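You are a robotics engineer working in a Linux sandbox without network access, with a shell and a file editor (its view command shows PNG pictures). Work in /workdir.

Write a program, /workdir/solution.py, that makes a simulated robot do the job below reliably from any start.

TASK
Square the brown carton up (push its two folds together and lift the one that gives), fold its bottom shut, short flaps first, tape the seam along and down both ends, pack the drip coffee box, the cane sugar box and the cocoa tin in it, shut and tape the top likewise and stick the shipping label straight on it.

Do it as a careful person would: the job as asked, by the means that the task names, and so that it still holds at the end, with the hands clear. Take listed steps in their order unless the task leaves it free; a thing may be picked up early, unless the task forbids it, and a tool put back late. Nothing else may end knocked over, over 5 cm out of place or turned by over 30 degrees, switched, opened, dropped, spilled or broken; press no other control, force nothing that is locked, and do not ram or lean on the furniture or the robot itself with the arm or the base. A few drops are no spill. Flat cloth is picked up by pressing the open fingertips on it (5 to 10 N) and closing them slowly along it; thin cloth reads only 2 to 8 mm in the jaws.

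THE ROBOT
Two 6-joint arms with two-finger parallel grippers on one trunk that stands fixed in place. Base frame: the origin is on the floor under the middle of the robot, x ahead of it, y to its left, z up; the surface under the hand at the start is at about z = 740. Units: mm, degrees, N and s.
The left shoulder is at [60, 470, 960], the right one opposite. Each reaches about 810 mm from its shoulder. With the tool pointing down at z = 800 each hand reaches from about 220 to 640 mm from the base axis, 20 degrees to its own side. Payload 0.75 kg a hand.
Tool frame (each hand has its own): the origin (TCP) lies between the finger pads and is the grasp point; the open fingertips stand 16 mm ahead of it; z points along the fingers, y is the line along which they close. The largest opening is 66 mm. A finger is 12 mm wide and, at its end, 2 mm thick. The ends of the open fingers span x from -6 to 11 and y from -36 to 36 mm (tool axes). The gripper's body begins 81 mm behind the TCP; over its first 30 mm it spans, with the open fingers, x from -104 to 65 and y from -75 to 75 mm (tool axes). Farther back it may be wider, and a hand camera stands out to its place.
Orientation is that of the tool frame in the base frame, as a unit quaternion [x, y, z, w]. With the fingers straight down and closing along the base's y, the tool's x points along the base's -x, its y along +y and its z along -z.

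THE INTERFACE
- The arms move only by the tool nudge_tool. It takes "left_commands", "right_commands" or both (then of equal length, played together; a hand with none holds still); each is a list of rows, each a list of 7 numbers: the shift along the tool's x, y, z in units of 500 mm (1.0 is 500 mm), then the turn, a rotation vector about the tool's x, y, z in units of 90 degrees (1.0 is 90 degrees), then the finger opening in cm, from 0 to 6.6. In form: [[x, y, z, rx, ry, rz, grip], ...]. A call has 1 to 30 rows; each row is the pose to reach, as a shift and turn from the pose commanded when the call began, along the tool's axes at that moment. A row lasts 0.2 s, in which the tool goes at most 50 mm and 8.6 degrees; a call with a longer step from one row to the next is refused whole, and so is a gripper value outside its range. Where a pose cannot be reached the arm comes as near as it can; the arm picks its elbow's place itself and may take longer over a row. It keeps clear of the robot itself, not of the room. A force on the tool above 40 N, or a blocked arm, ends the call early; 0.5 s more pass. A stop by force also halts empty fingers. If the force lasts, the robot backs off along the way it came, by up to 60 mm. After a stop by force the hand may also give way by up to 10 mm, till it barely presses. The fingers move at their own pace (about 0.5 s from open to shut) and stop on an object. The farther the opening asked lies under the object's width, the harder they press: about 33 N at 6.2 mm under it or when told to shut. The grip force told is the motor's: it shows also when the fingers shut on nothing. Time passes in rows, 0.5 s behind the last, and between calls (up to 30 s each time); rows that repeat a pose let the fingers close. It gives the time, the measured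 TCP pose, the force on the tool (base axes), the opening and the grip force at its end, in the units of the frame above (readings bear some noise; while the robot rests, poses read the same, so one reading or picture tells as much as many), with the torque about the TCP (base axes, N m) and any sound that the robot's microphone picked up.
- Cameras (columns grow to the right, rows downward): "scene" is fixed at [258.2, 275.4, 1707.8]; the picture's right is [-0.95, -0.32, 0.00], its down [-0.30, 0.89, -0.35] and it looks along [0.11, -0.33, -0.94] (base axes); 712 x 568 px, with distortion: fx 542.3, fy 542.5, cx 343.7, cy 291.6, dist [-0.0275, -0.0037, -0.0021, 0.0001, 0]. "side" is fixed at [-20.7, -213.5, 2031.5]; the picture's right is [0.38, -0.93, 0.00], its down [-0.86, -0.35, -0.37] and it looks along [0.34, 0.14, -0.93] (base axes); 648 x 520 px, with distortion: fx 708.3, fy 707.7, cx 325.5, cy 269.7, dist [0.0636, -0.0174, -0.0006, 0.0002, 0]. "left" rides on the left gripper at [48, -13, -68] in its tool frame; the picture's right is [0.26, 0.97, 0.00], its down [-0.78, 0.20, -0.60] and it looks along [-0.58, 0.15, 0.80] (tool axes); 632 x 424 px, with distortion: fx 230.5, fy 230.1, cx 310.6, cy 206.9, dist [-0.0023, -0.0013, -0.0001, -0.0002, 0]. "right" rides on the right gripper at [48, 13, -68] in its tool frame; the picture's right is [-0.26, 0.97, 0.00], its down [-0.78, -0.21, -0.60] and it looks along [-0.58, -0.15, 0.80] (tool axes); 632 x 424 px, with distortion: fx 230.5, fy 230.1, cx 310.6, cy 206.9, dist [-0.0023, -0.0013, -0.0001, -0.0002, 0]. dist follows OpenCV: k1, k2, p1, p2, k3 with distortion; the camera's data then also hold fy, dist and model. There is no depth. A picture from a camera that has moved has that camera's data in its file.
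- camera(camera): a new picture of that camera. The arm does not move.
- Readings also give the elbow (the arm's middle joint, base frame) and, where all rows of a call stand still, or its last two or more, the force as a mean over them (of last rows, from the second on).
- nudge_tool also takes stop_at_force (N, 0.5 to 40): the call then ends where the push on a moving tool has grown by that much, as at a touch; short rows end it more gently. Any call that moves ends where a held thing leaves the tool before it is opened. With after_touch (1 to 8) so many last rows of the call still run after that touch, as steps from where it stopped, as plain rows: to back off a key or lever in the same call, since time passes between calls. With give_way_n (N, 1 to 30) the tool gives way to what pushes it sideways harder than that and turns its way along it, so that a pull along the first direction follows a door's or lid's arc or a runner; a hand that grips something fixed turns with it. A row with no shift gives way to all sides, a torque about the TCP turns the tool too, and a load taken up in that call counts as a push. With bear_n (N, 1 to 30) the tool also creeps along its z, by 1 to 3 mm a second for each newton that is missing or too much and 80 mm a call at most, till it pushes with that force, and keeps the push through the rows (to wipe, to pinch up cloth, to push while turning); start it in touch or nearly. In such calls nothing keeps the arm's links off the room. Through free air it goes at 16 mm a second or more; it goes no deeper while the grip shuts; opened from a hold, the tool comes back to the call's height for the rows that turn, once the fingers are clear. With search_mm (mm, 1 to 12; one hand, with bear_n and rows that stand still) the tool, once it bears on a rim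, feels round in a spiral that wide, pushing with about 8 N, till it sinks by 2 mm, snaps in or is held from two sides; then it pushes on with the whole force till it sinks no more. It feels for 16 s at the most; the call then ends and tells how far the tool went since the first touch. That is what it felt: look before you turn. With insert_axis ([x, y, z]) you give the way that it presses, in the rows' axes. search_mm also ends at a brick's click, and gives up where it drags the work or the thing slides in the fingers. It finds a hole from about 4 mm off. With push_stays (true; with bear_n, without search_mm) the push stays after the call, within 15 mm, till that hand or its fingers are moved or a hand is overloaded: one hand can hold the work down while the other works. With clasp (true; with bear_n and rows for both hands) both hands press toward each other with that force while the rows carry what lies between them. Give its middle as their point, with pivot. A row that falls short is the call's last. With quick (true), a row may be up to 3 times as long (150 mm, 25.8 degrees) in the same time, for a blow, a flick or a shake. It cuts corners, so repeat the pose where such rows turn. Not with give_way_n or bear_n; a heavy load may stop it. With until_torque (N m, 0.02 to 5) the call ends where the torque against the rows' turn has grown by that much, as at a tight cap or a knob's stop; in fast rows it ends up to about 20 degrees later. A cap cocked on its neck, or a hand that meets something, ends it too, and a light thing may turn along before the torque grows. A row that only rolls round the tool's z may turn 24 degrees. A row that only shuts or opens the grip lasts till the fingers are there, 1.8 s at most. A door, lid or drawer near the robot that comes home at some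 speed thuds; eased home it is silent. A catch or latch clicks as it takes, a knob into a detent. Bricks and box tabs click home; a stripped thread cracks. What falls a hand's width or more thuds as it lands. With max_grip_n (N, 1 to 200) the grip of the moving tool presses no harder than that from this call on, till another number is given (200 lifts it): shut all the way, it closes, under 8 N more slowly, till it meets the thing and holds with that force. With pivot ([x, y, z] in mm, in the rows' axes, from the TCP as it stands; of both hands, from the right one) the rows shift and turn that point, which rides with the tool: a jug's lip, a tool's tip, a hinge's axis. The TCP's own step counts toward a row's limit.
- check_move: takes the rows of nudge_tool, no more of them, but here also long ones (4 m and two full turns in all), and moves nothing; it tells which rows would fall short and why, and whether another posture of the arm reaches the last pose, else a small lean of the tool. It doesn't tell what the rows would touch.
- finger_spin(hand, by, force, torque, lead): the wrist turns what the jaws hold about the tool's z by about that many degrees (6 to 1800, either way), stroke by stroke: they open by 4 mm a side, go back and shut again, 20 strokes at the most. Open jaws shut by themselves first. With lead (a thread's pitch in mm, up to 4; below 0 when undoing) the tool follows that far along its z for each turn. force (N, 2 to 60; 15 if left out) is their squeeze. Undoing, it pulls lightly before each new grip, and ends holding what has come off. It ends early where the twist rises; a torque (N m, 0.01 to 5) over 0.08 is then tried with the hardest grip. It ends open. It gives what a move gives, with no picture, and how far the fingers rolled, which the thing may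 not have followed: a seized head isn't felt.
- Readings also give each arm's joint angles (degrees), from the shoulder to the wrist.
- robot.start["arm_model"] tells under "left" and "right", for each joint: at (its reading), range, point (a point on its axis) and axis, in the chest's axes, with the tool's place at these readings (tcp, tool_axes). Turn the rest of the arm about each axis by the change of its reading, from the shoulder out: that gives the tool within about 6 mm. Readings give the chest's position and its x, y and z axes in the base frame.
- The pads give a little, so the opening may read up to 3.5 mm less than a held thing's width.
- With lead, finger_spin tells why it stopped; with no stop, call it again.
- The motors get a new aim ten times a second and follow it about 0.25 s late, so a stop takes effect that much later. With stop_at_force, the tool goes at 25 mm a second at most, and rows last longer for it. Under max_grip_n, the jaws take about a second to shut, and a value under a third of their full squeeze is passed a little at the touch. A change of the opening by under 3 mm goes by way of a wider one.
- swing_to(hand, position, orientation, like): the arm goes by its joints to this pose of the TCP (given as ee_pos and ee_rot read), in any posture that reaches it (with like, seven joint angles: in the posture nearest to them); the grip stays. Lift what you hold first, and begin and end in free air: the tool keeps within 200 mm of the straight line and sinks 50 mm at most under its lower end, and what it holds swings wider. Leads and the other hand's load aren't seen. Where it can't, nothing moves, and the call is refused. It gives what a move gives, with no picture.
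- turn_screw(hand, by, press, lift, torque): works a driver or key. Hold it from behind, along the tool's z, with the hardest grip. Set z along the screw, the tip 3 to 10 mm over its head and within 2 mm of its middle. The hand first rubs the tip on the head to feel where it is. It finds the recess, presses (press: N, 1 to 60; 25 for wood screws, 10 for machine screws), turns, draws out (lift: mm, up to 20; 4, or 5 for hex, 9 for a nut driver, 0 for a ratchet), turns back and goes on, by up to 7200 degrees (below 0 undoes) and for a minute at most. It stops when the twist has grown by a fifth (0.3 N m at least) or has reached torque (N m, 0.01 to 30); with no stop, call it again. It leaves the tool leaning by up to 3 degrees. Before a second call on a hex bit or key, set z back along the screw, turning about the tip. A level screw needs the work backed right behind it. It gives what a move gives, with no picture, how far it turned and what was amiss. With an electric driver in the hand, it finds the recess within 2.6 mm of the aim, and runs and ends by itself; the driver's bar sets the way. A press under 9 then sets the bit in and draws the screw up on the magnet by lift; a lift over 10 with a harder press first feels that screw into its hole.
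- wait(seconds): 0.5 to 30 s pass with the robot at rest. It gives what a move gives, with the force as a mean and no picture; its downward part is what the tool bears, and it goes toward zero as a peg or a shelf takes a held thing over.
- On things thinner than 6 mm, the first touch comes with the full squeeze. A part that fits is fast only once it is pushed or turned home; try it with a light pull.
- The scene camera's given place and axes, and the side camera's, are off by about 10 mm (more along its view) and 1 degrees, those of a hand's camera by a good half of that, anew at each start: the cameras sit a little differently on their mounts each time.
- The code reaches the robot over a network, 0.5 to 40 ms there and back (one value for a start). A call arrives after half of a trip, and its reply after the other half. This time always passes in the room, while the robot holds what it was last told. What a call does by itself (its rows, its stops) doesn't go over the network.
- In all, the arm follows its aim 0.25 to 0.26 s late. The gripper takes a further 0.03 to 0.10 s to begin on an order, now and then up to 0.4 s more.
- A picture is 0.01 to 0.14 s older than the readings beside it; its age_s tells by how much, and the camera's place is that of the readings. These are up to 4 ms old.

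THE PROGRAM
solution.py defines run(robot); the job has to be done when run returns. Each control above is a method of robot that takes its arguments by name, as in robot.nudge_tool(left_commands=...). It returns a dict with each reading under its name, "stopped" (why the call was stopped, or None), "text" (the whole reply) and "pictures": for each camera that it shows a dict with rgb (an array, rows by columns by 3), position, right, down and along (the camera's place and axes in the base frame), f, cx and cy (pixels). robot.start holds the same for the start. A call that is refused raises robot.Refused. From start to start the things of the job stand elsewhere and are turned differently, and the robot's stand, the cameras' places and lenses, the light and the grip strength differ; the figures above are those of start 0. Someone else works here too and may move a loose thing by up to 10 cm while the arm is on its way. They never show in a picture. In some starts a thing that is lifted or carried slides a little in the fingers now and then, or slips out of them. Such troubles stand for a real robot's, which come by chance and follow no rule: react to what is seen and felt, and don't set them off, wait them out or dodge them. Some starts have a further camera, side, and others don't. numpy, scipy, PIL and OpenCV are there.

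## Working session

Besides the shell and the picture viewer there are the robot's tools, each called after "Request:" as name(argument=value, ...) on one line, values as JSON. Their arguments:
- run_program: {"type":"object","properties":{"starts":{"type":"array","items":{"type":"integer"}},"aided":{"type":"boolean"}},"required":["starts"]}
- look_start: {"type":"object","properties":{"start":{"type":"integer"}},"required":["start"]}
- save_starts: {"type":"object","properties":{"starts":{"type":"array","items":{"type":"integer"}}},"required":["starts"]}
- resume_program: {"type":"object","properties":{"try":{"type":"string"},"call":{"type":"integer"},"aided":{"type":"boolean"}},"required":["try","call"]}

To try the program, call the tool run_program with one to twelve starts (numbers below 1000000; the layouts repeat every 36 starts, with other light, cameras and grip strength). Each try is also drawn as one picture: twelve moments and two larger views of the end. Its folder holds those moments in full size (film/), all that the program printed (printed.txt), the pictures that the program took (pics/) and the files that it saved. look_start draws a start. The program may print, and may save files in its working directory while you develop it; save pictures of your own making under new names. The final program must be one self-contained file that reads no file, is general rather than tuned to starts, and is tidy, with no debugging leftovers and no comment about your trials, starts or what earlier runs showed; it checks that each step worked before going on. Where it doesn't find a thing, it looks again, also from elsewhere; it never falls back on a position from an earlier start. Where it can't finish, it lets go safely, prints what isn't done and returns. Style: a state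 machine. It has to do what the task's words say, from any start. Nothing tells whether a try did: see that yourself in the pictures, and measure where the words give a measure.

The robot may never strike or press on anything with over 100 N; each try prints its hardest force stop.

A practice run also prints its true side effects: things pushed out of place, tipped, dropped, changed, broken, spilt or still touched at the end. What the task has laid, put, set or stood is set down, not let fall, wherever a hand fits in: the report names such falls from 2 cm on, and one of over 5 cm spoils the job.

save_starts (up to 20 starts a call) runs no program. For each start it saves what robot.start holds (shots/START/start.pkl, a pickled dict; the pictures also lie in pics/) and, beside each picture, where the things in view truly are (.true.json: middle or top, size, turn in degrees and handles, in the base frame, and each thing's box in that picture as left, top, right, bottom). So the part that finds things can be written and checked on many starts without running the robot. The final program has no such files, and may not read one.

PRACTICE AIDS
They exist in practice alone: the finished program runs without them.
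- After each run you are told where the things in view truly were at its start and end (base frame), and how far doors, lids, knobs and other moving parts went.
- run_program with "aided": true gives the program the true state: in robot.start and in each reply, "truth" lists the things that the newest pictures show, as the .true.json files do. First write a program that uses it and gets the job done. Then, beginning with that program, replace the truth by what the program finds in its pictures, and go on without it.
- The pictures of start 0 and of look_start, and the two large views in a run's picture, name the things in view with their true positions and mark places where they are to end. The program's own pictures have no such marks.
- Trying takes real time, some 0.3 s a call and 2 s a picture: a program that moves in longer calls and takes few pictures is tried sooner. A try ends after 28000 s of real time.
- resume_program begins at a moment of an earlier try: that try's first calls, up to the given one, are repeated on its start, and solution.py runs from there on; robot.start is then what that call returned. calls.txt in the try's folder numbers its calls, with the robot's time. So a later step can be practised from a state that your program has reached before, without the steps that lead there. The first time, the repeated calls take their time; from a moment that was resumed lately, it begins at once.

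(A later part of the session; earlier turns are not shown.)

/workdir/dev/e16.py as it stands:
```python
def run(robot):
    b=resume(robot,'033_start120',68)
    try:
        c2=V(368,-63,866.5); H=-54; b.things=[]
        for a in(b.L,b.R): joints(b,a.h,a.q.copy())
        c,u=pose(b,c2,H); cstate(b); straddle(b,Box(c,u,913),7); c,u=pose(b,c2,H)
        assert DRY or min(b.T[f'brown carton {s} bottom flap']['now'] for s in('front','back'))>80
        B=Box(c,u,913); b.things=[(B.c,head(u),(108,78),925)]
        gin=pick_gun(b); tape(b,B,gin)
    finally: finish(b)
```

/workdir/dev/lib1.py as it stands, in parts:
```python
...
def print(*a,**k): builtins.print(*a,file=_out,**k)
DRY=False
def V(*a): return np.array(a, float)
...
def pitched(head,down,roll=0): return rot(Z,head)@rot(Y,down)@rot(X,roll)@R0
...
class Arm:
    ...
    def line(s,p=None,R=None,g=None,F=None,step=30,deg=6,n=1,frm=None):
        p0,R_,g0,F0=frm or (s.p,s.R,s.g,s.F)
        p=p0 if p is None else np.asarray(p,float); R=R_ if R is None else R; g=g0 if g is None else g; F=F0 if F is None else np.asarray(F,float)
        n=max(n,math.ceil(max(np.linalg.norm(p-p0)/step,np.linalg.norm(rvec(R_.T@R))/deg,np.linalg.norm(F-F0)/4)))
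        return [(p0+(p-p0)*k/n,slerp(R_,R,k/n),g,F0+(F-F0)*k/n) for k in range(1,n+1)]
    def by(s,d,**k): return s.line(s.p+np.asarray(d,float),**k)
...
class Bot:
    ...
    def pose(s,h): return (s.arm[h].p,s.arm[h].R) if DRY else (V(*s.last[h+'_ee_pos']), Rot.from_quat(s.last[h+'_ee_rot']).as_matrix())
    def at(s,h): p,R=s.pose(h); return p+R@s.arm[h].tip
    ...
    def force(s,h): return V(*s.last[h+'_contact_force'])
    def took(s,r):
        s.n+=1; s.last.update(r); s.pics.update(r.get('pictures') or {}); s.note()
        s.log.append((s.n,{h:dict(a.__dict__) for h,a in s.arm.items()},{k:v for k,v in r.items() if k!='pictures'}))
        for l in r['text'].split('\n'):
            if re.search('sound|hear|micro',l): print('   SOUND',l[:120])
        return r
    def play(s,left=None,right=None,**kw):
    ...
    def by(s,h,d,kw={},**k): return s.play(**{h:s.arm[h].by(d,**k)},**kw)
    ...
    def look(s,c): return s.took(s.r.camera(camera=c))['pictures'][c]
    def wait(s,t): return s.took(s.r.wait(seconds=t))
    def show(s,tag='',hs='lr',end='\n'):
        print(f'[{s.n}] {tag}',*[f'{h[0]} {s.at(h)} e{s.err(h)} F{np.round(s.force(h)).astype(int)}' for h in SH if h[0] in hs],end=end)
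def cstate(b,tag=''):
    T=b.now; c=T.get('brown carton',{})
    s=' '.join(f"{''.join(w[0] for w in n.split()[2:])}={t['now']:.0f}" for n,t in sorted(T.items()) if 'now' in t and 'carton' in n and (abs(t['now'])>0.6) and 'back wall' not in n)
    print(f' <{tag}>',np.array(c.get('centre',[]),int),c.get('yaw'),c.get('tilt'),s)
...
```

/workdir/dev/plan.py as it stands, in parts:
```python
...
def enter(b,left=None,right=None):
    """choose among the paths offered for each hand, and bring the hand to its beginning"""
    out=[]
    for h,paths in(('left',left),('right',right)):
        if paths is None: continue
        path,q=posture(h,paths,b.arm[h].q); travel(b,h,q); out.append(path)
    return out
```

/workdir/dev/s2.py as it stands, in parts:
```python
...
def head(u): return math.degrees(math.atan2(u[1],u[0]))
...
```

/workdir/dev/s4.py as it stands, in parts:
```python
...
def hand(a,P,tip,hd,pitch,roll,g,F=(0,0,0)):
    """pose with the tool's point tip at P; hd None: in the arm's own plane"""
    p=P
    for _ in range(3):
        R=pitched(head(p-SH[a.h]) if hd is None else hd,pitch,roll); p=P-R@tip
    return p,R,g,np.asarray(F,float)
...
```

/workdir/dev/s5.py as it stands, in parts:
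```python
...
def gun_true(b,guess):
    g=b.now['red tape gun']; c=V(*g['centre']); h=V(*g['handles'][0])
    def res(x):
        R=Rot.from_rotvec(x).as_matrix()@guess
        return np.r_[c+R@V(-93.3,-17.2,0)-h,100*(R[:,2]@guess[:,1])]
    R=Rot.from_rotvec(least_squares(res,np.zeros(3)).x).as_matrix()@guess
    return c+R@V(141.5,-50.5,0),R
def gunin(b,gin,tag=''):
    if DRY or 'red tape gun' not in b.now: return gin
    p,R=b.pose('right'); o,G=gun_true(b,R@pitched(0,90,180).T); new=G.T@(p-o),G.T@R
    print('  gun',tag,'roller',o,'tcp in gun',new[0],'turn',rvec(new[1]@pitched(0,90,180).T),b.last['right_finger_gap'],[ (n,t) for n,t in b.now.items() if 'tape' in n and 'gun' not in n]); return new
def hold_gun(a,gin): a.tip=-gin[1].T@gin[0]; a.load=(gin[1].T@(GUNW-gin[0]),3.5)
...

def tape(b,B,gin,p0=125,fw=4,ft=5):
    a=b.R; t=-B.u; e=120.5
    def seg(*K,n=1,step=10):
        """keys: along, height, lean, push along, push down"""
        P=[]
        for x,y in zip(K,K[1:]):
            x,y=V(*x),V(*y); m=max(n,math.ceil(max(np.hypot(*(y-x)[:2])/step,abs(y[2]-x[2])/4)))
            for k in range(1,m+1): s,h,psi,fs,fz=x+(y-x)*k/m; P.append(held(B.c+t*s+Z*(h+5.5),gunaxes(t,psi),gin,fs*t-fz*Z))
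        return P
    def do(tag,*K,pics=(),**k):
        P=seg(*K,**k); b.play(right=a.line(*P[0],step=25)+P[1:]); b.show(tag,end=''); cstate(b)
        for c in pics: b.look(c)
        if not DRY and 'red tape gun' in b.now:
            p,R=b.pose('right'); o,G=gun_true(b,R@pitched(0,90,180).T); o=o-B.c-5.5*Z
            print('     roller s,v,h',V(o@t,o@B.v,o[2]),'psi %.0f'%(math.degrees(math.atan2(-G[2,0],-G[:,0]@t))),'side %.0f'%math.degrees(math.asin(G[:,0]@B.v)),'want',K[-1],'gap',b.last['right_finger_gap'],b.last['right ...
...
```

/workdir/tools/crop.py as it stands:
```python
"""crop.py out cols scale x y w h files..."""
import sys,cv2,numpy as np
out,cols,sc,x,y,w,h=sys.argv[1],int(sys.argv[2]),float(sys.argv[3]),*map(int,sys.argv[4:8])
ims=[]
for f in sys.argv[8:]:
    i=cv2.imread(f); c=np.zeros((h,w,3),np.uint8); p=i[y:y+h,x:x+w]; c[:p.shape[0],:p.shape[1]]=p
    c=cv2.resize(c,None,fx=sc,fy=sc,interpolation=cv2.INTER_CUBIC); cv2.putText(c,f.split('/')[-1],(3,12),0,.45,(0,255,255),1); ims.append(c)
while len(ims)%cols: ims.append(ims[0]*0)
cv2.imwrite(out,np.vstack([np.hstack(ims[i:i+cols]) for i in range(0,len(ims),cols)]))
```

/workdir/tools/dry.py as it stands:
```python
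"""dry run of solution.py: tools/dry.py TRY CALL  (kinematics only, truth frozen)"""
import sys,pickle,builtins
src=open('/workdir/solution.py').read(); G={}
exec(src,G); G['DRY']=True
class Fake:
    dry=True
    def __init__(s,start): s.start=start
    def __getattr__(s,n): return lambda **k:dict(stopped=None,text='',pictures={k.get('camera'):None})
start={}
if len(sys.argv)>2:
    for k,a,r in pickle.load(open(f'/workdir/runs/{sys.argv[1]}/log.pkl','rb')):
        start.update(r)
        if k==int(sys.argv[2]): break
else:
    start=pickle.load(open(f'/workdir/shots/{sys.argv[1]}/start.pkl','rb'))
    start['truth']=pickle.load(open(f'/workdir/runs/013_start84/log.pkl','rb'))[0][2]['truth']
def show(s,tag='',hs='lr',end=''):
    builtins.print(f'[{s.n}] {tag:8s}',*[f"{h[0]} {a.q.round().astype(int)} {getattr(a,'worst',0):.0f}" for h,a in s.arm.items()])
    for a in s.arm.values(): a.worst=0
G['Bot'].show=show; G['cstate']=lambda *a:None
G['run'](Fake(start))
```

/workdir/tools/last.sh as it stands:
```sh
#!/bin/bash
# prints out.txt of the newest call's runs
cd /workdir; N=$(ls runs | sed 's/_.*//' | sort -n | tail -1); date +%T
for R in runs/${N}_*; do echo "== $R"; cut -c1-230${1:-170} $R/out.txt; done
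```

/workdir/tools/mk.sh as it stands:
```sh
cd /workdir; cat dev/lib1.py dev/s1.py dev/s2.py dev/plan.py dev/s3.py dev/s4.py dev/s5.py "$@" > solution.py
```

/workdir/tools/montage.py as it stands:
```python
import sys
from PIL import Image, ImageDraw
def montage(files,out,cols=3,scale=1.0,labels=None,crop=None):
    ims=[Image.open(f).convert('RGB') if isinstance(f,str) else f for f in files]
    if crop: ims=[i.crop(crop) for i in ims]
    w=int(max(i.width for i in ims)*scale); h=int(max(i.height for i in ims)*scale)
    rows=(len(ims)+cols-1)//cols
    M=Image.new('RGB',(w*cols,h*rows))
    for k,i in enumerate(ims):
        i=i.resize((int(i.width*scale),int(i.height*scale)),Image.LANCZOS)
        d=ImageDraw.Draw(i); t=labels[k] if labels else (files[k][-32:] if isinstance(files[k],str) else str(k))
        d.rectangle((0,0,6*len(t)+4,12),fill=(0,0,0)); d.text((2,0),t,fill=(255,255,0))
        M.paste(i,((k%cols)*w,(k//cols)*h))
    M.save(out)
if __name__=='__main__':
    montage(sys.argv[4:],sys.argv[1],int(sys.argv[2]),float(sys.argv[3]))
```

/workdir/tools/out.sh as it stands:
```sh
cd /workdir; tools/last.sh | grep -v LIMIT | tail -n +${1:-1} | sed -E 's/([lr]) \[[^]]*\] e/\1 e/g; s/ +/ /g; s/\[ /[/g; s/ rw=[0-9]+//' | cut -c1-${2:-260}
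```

```bash
cd /workdir; tools/out.sh 1 200; d=$(ls -d runs/* | tail -1); python3 tools/montage.py view/a.png 4 0.75 $(ls $d/pics/*side.png | tail -10) $(ls $d/pics/*scene.png | tail -2)
```

```text
19:11:16
== runs/035_start120
[366.4 -60. 866. ] -53.51170513842469 -54.54669734731903
 <> [304 -105 866] -53.0 90 bbf=52 btf=-1 fbf=52 ftf=2 lbf=88 lw=89 rbf=88
[75] hold l e[-0.4 -0.2 0.3] F[4 -6 0] r e[1.2 0.4 -0.9] F[5 1 1] <> [304 -105 866] -53.0 90 bbf=52 btf=-1 fbf=52 ftf=2 lbf=88 lw=89 rbf=88
[76] hold l e[-1.5 -0.4 0.8] F[-1 -1 5] r e[1. 0.4 -1. ] F[4 1 0] <> [305 -104 866] -54.0 90 bbf=65 fbf=69 ftf=1 lbf=89 lw=89 rbf=88
[77] hold l e[-2.5 -3.9 11.1] F[-3 5 20] r e[0.9 0.3 -0.9] F[4 3 1] <> [306 -107 866] -53.0 90 bbf=89 fbf=90 ftf=1 lbf=90 lw=89 rbf=90
[367.9 -61.7 866. ] -53.51170513842469 -53.9278424969138
table at 739.9000639424518
[91] rolled l e[-2.2 -4.6 10.9] F[-3 6 20] r e[-2.6 4.3 -3.8] F[2 2 -1] <> [306 -107 866] -53.0 90 bbf=89 fbf=90 ftf=2 lbf=90 lw=89 rbf=90
[92] lift l e[-2.2 -4.6 10.9] F[-3 5 19] r e[-2.5 3.8 -3.8] F[-1 2 -8] <> [306 -107 866] -53.0 90 bbf=89 fbf=90 ftf=2 lbf=90 lw=89 rbf=90
[93] lift l e[-2.2 -4.6 10.9] F[-3 5 19] r e[0.2 -0.3 -1.5] F[1 1 -8] <> [306 -108 866] -53.0 90 bbf=89 fbf=90 ftf=2 lbf=90 lw=89 rbf=90
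 lift h [-30.1 -11.7 -5.1] pivot 3.5 inplane -6.0 21.8 24.0
 gun roller [529.9 -430.7 857.1] tcp in gun [-204.4 23.8 -3.3] turn [0.1 -3.5 4.5] 21.8 []
[96] before l e[-2.1 -4.7 10.9] F[-3 4 19] r e[-1.1 2.3 1.4] F[-5 0 -2] <> [306 -108 866] -53.0 90 bbf=89 fbf=90 ftf=2 lbf=90 lw=89 rbf=90
 roller s,v,h [-162.2 3.9 -48.7] psi 125 side 2 want (-155.5, -58, 125, 0, 0) gap 21.8 [-0.14, -0.06, -0.07]
 gun before roller [469.5 -190.2 868.6] tcp in gun [-192.9 19.9 -6.2] turn [0.2 -5.9 4.2] 21.8 []
[99] press l e[-2.1 -4.8 10.9] F[-4 5 20] r e[-1.4 0. 0.6] F[6 -2 -5] <> [306 -108 866] -53.0 90 bbf=89 fbf=90 ftf=2 lbf=90 lw=89 rbf=90
 roller s,v,h [-121.5 -2.7 -59.7] psi 124 side -0 want (-120.5, -58, 125, 4, 0) gap 21.8 [-0.53, -0.3, -0.02]
[100] up l e[-2.1 -4.8 10.9] F[-3 4 19] r e[-4.8 1.1 0.9] F[1 -2 -8] <> [306 -108 866] -53.0 90 bbf=89 fbf=90 ftf=2 lbf=90 lw=89 rbf=90
 roller s,v,h [-120.2 -1.7 -7.9] psi 123 side -0 want (-120.5, -5, 125, 4, 0) gap 22.4 [-0.38, -0.45, 0.06]
[101] above l e[-2.1 -4.8 10.9] F[-2 4 18] r e[-2.9 2.2 -1. ] F[0 1 -7] <> [306 -108 866] -53.0 90 bbf=89 fbf=90 ftf=2 lbf=90 lw=89 rbf=90
 roller s,v,h [-116.9 1.1 20.4] psi 123 side 0 want (-115.5, 26, 125, 0, 0) gap 22.5 [-0.08, -0.17, 0.04]
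 SOUND heard: rip
[103] top l e[-1.9 -4.8 10.8] F[-2 4 18] r e[1.7 -2.9 1.9] F[4 0 3] <> [306 -108 866] -53.0 90 bbf=90 fbf=90 ftf=2 lbf=90 lw=89 rbf=90
 roller s,v,h [-79.1 -0.2 12.6] psi 112 side 0 want (-85, 12, 110, 0, 5) gap 21.8 [0.49, 0.29, 0.02]
 SOUND heard: rip
[105] half l e[-1.9 -4.8 10.7] F[-2 5 18] r e[2.9 2. 5.3] F[-2 -3 3] <> [306 -108 866] -53.0 90 bbf=90 fbf=90 ftf=2 lbf=90 lw=89 rbf=90
 roller s,v,h [-1.1 1.8 12.6] psi 103 side 0 want (-15, 12, 100, 0, 5) gap 21.8 [0.49, 0.34, 0.04]
 <left off> [301 -103 866] -55.0 90 bbf=90 btf=1 fbf=90 lbf=90 lw=89 rbf=90
[112] pin l e[-1.1 -5.2 10.4] F[2 -2 20] r e[1.6 2.3 4.2] F[0 -3 2] <> [301 -103 866] -55.0 90 bbf=90 btf=1 fbf=90 lbf=90 lw=89 rbf=90
 SOUND heard: rip, rip
[113] end l e[-1. -5.5 10.3] F[2 -1 20] r e[4.5 -4.2 6.8] F[0 -6 3] <> [301 -103 866] -55.0 90 bbf=90 btf=1 fbf=90 lbf=90 lw=89 rbf=90
 roller s,v,h [70.7 4. 11.7] psi 40 side -0 want (90, 12, 45, 0, 5) gap 22.8 [-0.62, -0.49, 0.0]
 SOUND heard: rip, snap, rip
[115] over l e[-1. -5.5 10.3] F[1 -1 20] r e[6.3 -6.3 2.3] F[-2 10 -5] <> [301 -103 866] -55.0 90 bbf=90 btf=1 fbf=90 lbf=90 lw=89 rbf=90
 roller s,v,h [122.3 2.8 -45.8] psi 46 side -2 want (120.5, -20, 42, -4, 0) gap 22.4 [0.58, 0.42, -0.13]
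[117] down l e[-1. -5.5 10.3] F[2 -1 22] r e[7.5 -2.4 7.5] F[-2 4 0] <> [301 -103 866] -55.0 90 bbf=90 btf=1 fbf=90 lbf=90 lw=89 rbf=90
 roller s,v,h [126. 5. -79.1] psi 47 side -1 want (120.5, -58, 42, -4, 0) gap 22.4 [0.29, 0.37, -0.03]
[119] cut l e[-1. -5.5 10.3] F[1 -2 20] r e[-4.5 6.9 11.9] F[-4 12 -1] <> [301 -103 866] -55.0 90 bbf=90 btf=1 fbf=90 lbf=90 lw=89 rbf=90
 roller s,v,h [147.5 -5.7 -73.6] psi 63 side -2 want (120.5, -62, 58, -4, 0) gap 22.7 [0.54, 0.31, -0.13]
[120] cut l e[-1.1 -5.5 10.2] F[2 -2 21] r e[-9.1 14.1 24.4] F[-4 12 4] <> [301 -103 866] -55.0 90 bbf=90 btf=1 fbf=90 lbf=90 lw=89 rbf=90
 roller s,v,h [163.7 -9.4 -59. ] psi 79 side -1 want (120.5, -68, 72, -4, 0) gap 22.8 [0.66, 0.4, -0.1]
[122] away l e[-1.1 -5.5 10.3] F[2 -1 20] r e[-2.3 -1.1 5.3] F[-1 -7 -4] <> [301 -103 866] -55.0 90 bbf=90 btf=1 fbf=90 lbf=90 lw=89 rbf=90
 roller s,v,h [182.2 -5. -84.2] psi 66 side -2 want (160.5, -68, 60, 0, 0) gap 22.9 [0.23, 0.1, 0.07]
 SOUND heard: snap
[124] away l e[-1.1 -5.5 10.3] F[2 -1 20] r e[1.4 -3.8 3.4] F[0 1 -6] <> [301 -103 866] -55.0 90 bbf=90 btf=1 fbf=90 lbf=90 lw=89 rbf=90
 roller s,v,h [182.2 -1.4 48.1] psi 76 side -2 want (160.5, 60, 70, 0, 0) gap 22.9 [0.18, 0.0, 0.0]
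calls 126 t 194.4
```

View /workdir/view/a.png

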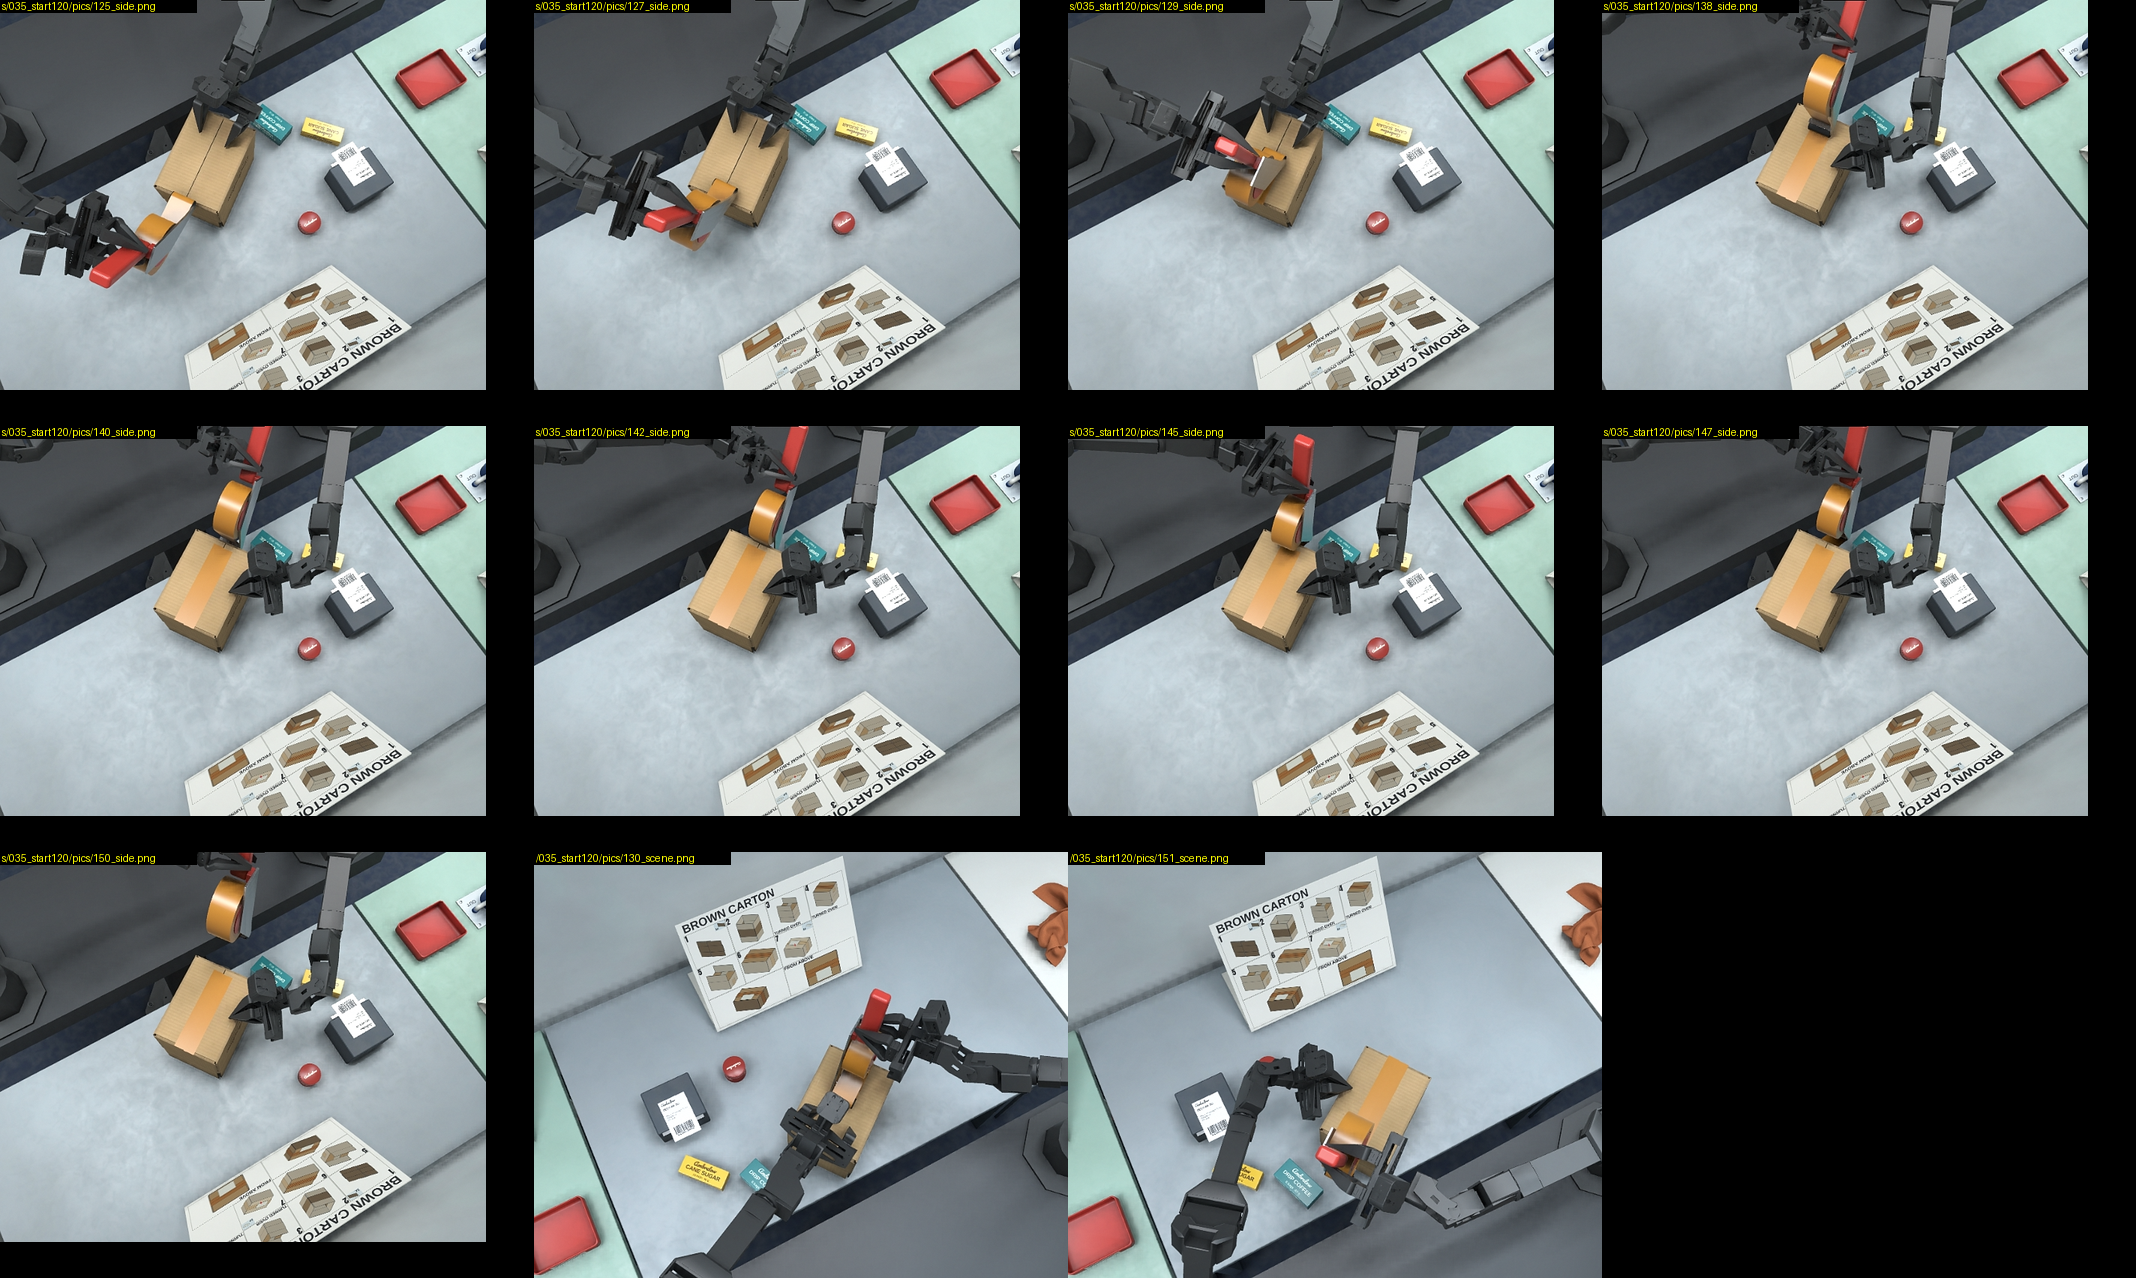

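```bash
cd /workdir; d=runs/035_start120; python3 tools/crop.py view/a.png 3 3.6 185 110 170 200 $d/pics/{138,140,150}_side.png; ls $d/film $d/pics | tr '\n' ' '
```

```text
runs/035_start120/film: 00_0s.png 01_18s.png 02_40s.png 03_52s.png 04_71s.png 05_91s.png 06_114s.png 07_129s.png 08_145s.png 09_162s.png 10_185s.png 11_194s.png  runs/035_start120/pics: 090_scene.json 090_scene.png 092_scene.json 092_scene.png 097_scene.json 097_scene.png 099_scene.json 099_scene.png 115_right.json 115_right.png 119_right.json 119_right.png 125_side.json 125_side.png 127_side.json 127_side.png 129_side.json 129_side.png 130_scene.json 130_scene.png 131_left.json 131_left.png 138_side.json 138_side.png 140_side.json 140_side.png 142_side.json 142_side.png 145_side.json 145_side.png 147_side.json 147_side.png 150_side.json 150_side.png 151_scene.json 151_scene.png 
```

View /workdir/view/a.png

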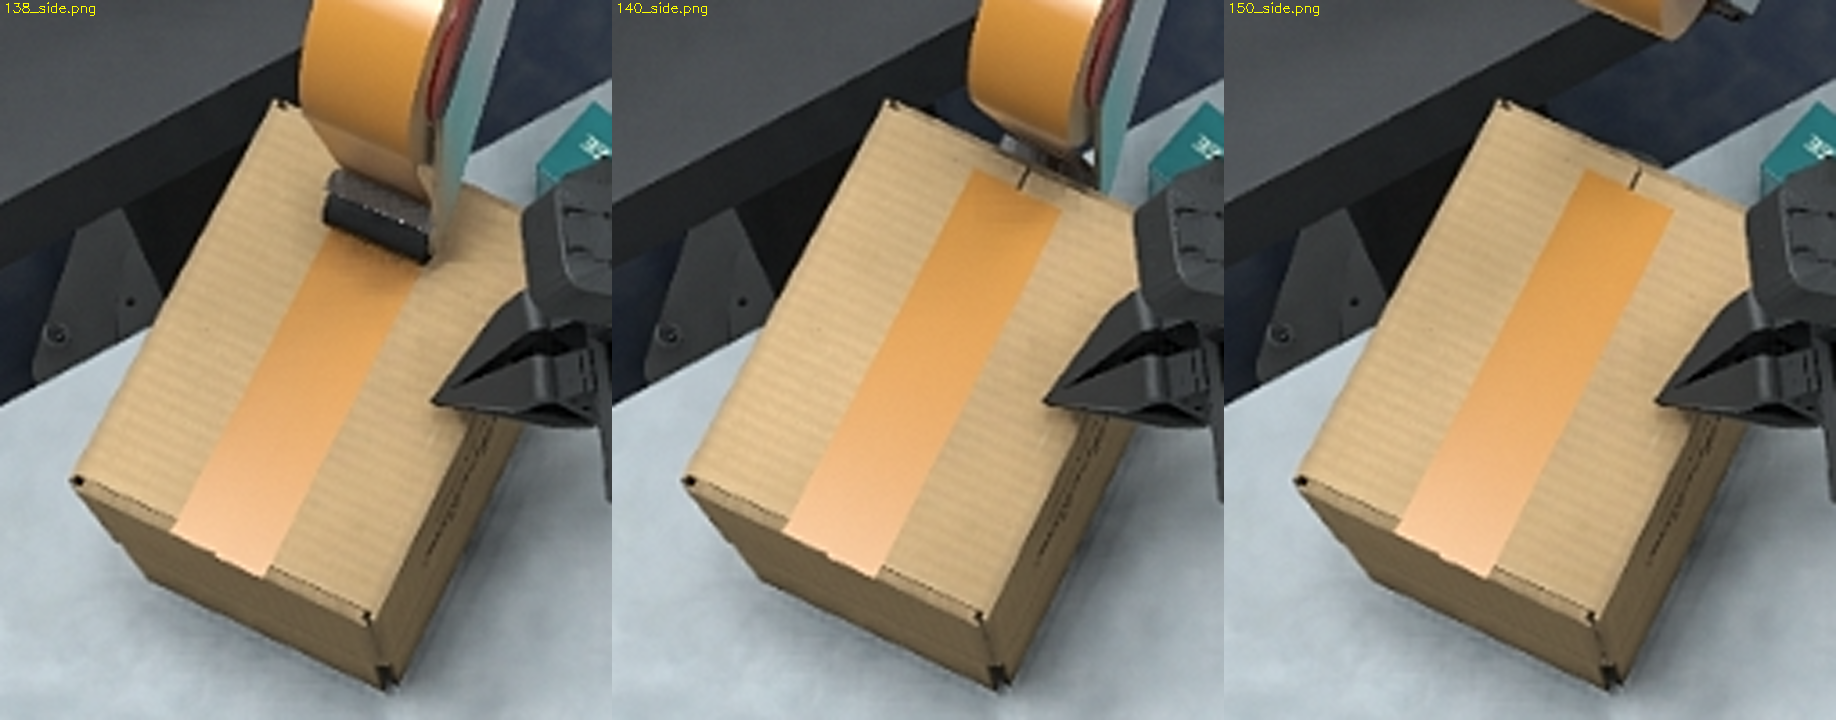

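```bash
cd /workdir; python3 - <<'E'
s=open('dev/s5.py').read()
a=s.index("    def do(tag")
s=s[:a]+'''    def do(tag,*K,pics=(),per=99,**k):
        P=seg(*K,**k); P=a.line(*P[0],step=25)+P[1:]
        for i in range(0,len(P),per):
            r=b.play(right=P[i:i+per]); snd=' '.join(re.findall('heard: (.*)',r['text']))
            if not DRY and 'red tape gun' in b.now:
                p,R=b.pose('right'); o,G=gun_true(b,R@pitched(0,90,180).T); o=o-B.c-5.5*Z; w=a.P-B.c-5.5*Z
                print(b.n,tag,'%.0f %.0f %.0f'%(o@t,o@B.v,o[2]),'psi %.0f'%(math.degrees(math.atan2(-G[2,0],-G[:,0]@t))),'want %.0f %.0f'%(w@t,w[2]),'F %.0f %.0f'%(b.force('right')@t,b.force('right')[2]),'M %.2f'%(V(*b.last['right_ft_torque'])@B.v),b.last['right_finger_gap'],snd)
        if DRY: b.show(tag)
        for c in pics: b.look(c)
    k0=(-e-35,-58,p0,0,0); do('before',k0,k0,pics=['right']); b.wait(.5); gin=gunin(b,gin,'before'); hold_gun(a,gin)
    k1=(-e,-58,p0,fw,0); do('press',k0,(-e,-58,p0,0,0),k1,k1,n=4)
    k2=(-e,-5,p0,fw,0); do('up',k1,k2,per=3,pics=['side'])
    k3=(-e+5,20,p0-10,0,0); do('above',k2,k3,per=2,pics=['side'])
    k4=(-100,20,p0-15,0,0); k5=(-95,12,p0-20,0,ft); do('top',k3,k4,k5,n=2,per=2,pics=['side'])
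    k6=(-15,12,100,0,ft); do('half',k5,k6,per=4)
    L=b.L; mid=V(0,0,16); hd=head(B.u)-58
    b.play(L.line(*hand(L,B.at(-55,0,40),mid,None,45,0,66),step=12)); cstate(b,'left off')
    b.play(L.line(*hand(L,B.at(-70,90,60),mid,hd,32,0,0))); b.play(L.line(*hand(L,B.at(0,62,25),mid,hd,32,0,0))); b.play(L.line(*hand(L,B.at(0,62,6),mid,hd,32,0,0,-8*Z),step=6)); b.show('pin',end=''); cstate(b)
    k7=(90,12,32,0,3); do('end',k6,k7,per=6)
    k8=(e+4,12,30,0,2); k9=(e+4,0,30,0,0); k10=(e,-5,30,-fw/2,-1); do('over',k7,k8,k9,k10,n=2,per=1,pics=['side'])
    k11=(e,-50,30,-fw/2,-1); do('down',k10,k11,per=1,pics=['side'])
    k12=(e,-55,60,-fw/2,-1); do('cut',k11,k12,per=1)
    k14=(e+40,-60,60,0,0); do('away',k12,k14,per=2); k15=(e+80,60,70,0,0); do('away',k14,k15,step=20,pics=['side','scene'])
    b.play(L.by(60*Z,F=(0,0,0))); cstate(b); b.play(right=a.line(a.p+V(100,-350,60),pitched(30,0,0)))
    enter(b,[[hand(L,B.at(-260,0,-10),mid,None,45,0,66)]]); b.look('left')
    return gin
'''
s=s.replace("p0=125,fw=4,ft=5","p0=145,fw=7,ft=5")
open('dev/s5.py','w').write(s)
s=open('dev/lib1.py').read()
s=s.replace("print('   SOUND',l[:120])","'rip' in l or 'snap' in l or print('   SOUND',l[:120])")
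open('dev/lib1.py','w').write(s)
E
tools/mk.sh dev/e16.py; python3 tools/dry.py 033_start120 68 | tail -13
```

```text
[86] before   l [60 21 99  0 15  0] 0 r [  4  27 120 -37 -63  74] 353
[89] press    l [60 21 99  0 15  0] 0 r [  9  25 124 -31 -63  70] 348
[91] up       l [60 21 99  0 15  0] 0 r [  9  17 124 -34 -55  76] 338
[94] above    l [60 21 99  0 15  0] 0 r [ 12   7 123 -34 -46  70] 339
[97] top      l [60 21 99  0 15  0] 0 r [ 20   3 125 -25 -41  55] 336
[100] half     l [60 21 99  0 15  0] 0 r [ 49  -3 122  25 -31 -12] 345
[104] pin      l [ 37  45  64  62  67 -99] 545 r [ 49  -3 122  25 -31 -12] 0
[107] end      l [ 37  45  64  62  67 -99] 0 r [  88   33   80   73  -56 -120] 500
[115] over     l [ 37  45  64  62  67 -99] 0 r [  91   40   72   75  -58 -124] 530
[121] down     l [ 37  45  64  62  67 -99] 0 r [  91   44   74   72  -59 -117] 523
[130] cut      l [ 37  45  64  62  67 -99] 0 r [ 85  27  92  66 -55 -83] 513
[133] away     l [ 37  45  64  62  67 -99] 0 r [ 88  33  83  71 -56 -88] 490
[134] away     l [ 37  45  64  62  67 -99] 0 r [  88   27   68   86  -52 -104] 533
```

Request:
resume_program(try="033_start120", call=68, aided=true)

```text
start 120: the program ran to its end; ended at 218 s after 83 calls; force stops 0; side effects: mo gun is still touched; picture: runs/036_start120/film.png
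truly, at the start (base frame, mm): brown carton middle [433.0, -47.0, 742.0], turned -90.0 degrees; drip coffee box middle [317.0, 152.0, 761.0], turned -160.0 degrees; brown carton inside top [388.0, -47.0, 818.0], turned -90.0 degrees; cane sugar box middle [403.0, 263.0, 755.0], turned -139.0 degrees; cocoa tin middle [599.0, 94.0, 760.0], turned 92.0 degrees; shipping label middle [531.0, 258.0, 815.0], turned -90.0 degrees; brown carton front bottom flap middle [344.0, -47.0, 742.0], turned to 0.0 degrees (shut 90.0, open 0.0); brown carton left bottom flap middle [348.0, -17.0, 748.0], turned to 0.0 degrees (shut 90.0, open 0.0); brown carton back bottom flap middle [344.0, -197.0, 751.0], turned to 0.0 degrees (shut 90.0, open 0.0); brown carton left wall middle [433.0, -17.0, 748.0], turned to 2.0 degrees (shut 90.0, open 0.0); brown carton back wall middle [433.0, -197.0, 751.0], turned to 178.0 degrees (shut 90.0, open 0.0); brown carton left top flap middle [518.0, -17.0, 748.0], turned to 0.0 degrees (shut 90.0, open 0.0); brown carton front top flap middle [522.0, -47.0, 742.0], turned to 0.0 degrees (shut 90.0, open 0.0); brown carton back top flap middle [522.0, -197.0, 751.0], turned to 0.0 degrees (shut 90.0, open 0.0); label feeder middle [564.0, 258.0, 777.0], turned -90.0 degrees
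truly, at the end (base frame, mm): brown carton middle [304.0, 132.0, 866.0], turned -106.0 degrees; drip coffee box middle [297.0, 255.0, 761.0], turned -173.0 degrees; brown carton inside top [377.0, 110.0, 911.0], turned -106.0 degrees; cane sugar box middle [406.0, 271.0, 755.0], turned -142.0 degrees; cocoa tin middle [599.0, 94.0, 760.0], turned 92.0 degrees; shipping label middle [531.0, 258.0, 815.0], turned -90.0 degrees; red tape gun middle [324.0, -234.0, 1161.0], turned -175.0 degrees; brown carton front bottom flap middle [340.0, 121.0, 918.0], turned to 89.1 degrees (shut 90.0, open 0.0); brown carton front top flap middle [304.0, 131.0, 778.0], turned to 0.9 degrees (shut 90.0, open 0.0); brown carton left bottom flap middle [396.0, 175.0, 913.0], turned to 89.6 degrees (shut 90.0, open 0.0); brown carton right bottom flap middle [359.0, 43.0, 913.0], turned to 89.7 degrees (shut 90.0, open 0.0); brown carton left wall middle [407.0, 212.0, 866.0], turned to 89.2 degrees (shut 90.0, open 0.0); brown carton right wall middle [348.0, 7.0, 866.0], turned to 89.2 degrees (shut 90.0, open 0.0); brown carton back bottom flap middle [414.0, 98.0, 918.0], turned to 89.3 degrees (shut 90.0, open 0.0); brown carton left top flap middle [407.0, 211.0, 782.0], turned to 1.5 degrees (shut 90.0, open 0.0); brown carton right top flap middle [348.0, 7.0, 782.0], turned to 0.0 degrees (shut 90.0, open 0.0)
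truly, parts that move: brown carton front bottom flap turns from 90 (shut) to 0 (open) degrees: 0 at the start, 0 to 90.3 on the way, 89.1 at the end; brown carton left bottom flap turns from 90 (shut) to 0 (open) degrees: 0 at the start, 0 to 90 on the way, 89.6 at the end; brown carton back bottom flap turns from 90 (shut) to 0 (open) degrees: 0 at the start, 0 to 89.4 on the way, 89.3 at the end; brown carton left wall turns from 90 (shut) to 0 (open) degrees: 2 at the start, 2 to 89.5 on the way, 89.2 at the end; brown carton back wall turns from 90 (shut) to 0 (open) degrees: 178 at the start, 90.5 to 178 on the way, 90.8 at the end; brown carton left top flap turns from 90 (shut) to 0 (open) degrees: 0 at the start, 0 to 1.5 on the way, 1.5 at the end; brown carton front top flap turns from 90 (shut) to 0 (open) degrees: 0 at the start, 0 to 1.7 on the way, 0.9 at the end; brown carton back top flap turns from 90 (shut) to 0 (open) degrees: 0 at the start, -0.8 to 0.4 on the way, 0.1 at the end
```

```bash
cd /workdir; tools/out.sh 14 150; d=$(ls -d runs/* | tail -1); python3 tools/crop.py view/a.png 3 2.4 130 90 240 260 $(ls $d/pics/*side.png | tail -6);  ls $d/pics/*left.png
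```

```text
 gun roller [531. -430.7 857.2] tcp in gun [-204.6 23.8 -3.9] turn [0.2 -4. 4.8] 21.9 []
96 before -170 3 -54 psi 144 want -155 -58 F 3 -2 M -0.26 21.9 
 gun before roller [471.1 -196.2 864.2] tcp in gun [-188.5 22.8 -6.6] turn [0.2 -6.7 3.9] 21.9 []
99 press -121 -4 -65 psi 143 want -121 -58 F -8 -6 M -0.73 22.1 
100 up -121 -4 -49 psi 140 want -121 -32 F -5 -9 M -0.80 22.8 rip
101 up -122 -3 -26 psi 139 want -121 -5 F -5 -9 M -0.78 22.8 
103 above -120 -3 -6 psi 133 want -117 12 F -2 -7 M -0.20 23.2 
104 above -127 -4 1 psi 129 want -115 20 F -1 -7 M -0.11 23.2 
106 top -116 0 4 psi 124 want -100 20 F -3 -3 M -0.05 23.2 rip
107 top -113 -3 6 psi 124 want -95 12 F -8 1 M 0.00 21.8 
109 half -113 -3 5 psi 103 want -55 12 F -11 5 M -0.88 23.4 
110 half -113 0 6 psi 78 want -15 12 F -7 6 M -1.29 27.5 
 <left off> [238 -8 866] -57.0 90 bbf=89 fbf=89 ftf=1 lbf=90 lw=90 rbf=90
[114] pin l e[0.5 -1.6 9. ] F[2 0 17] r e[2. -1.2 -5.2] F[1 -2 -2] <> [239 -10 868] -57.0 90 bbf=89 fbf=89 lbf=90 lw=90 rbf=90
115 end -9 14 -17 psi 72 want 22 12 F -7 -5 M -0.64 22.0 
116 end 22 -9 -1 psi 46 want 59 12 F -7 -3 M -0.39 23.2 rip
117 end 53 -7 9 psi 26 want 90 12 F -8 -2 M -0.39 23.2 
118 over 69 -22 9 psi 27 want 99 12 F -9 -1 M -0.41 22.6 
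119 over 79 -21 10 psi 26 want 107 12 F -9 -1 M -0.27 22.6 
120 over 91 -29 10 psi 26 want 116 12 F -9 -1 M -0.34 22.6 
121 over 102 -30 10 psi 26 want 124 12 F -9 -2 M -0.31 22.5 
122 over 101 -28 10 psi 25 want 124 6 F -1 1 M -0.51 22.5 
123 over 102 -28 9 psi 25 want 124 -0 F -2 3 M -0.64 22.5 
124 over 101 -28 10 psi 26 want 122 -3 F 8 -2 M -0.30 22.5 
125 over 90 -28 9 psi 25 want 120 -5 F 6 -2 M -0.34 22.3 
127 down 87 -34 2 psi 25 want 120 -14 F 0 4 M -0.74 22.3 
128 down 85 -37 1 psi 23 want 120 -23 F -1 4 M -0.80 22.8 
129 down 83 -41 -0 psi 21 want 120 -32 F 1 5 M -0.83 22.8 
130 down 83 -45 -4 psi 19 want 120 -41 F -0 5 M -0.91 23.8 
131 down 80 -49 -3 psi 17 want 120 -50 F 0 5 M -0.95 24.5 
133 cut 79 -53 -5 psi 20 want 120 -51 F 6 -1 M -0.52 25.0 
134 cut 79 -54 -9 psi 24 want 121 -51 F 6 -0 M -0.53 25.0 
135 cut 78 -56 -11 psi 27 want 121 -52 F 6 0 M -0.51 25.0 
136 cut 76 -59 -18 psi 32 want 120 -52 F 5 -1 M -0.36 25.0 
137 cut 76 -61 -19 psi 35 want 121 -53 F 5 0 M -0.36 24.6 
138 cut 77 -63 -27 psi 41 want 120 -54 F 4 -2 M -0.31 24.2 snap
139 cut 79 -70 -30 psi 45 want 120 -54 F 4 -2 M -0.20 24.1 
140 cut 82 -71 -34 psi 51 want 120 -55 F 4 -4 M -0.13 23.9 
141 away 138 -70 -59 psi 61 want 136 -57 F -4 -3 M 0.15 21.8 
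142 away 159 -65 -65 psi 63 want 152 -59 F -5 -4 M 0.27 21.8 
143 away 168 -63 -67 psi 62 want 160 -60 F -6 -4 M 0.27 21.7 
144 away 206 -56 57 psi 71 want 200 60 F -0 -6 M 0.24 21.7 
 <> [304 132 866] -106.0 90 bbf=89 fbf=89 lbf=90 lw=89 rbf=90
calls 151 t 217.7
runs/036_start120/pics/178_left.png
```

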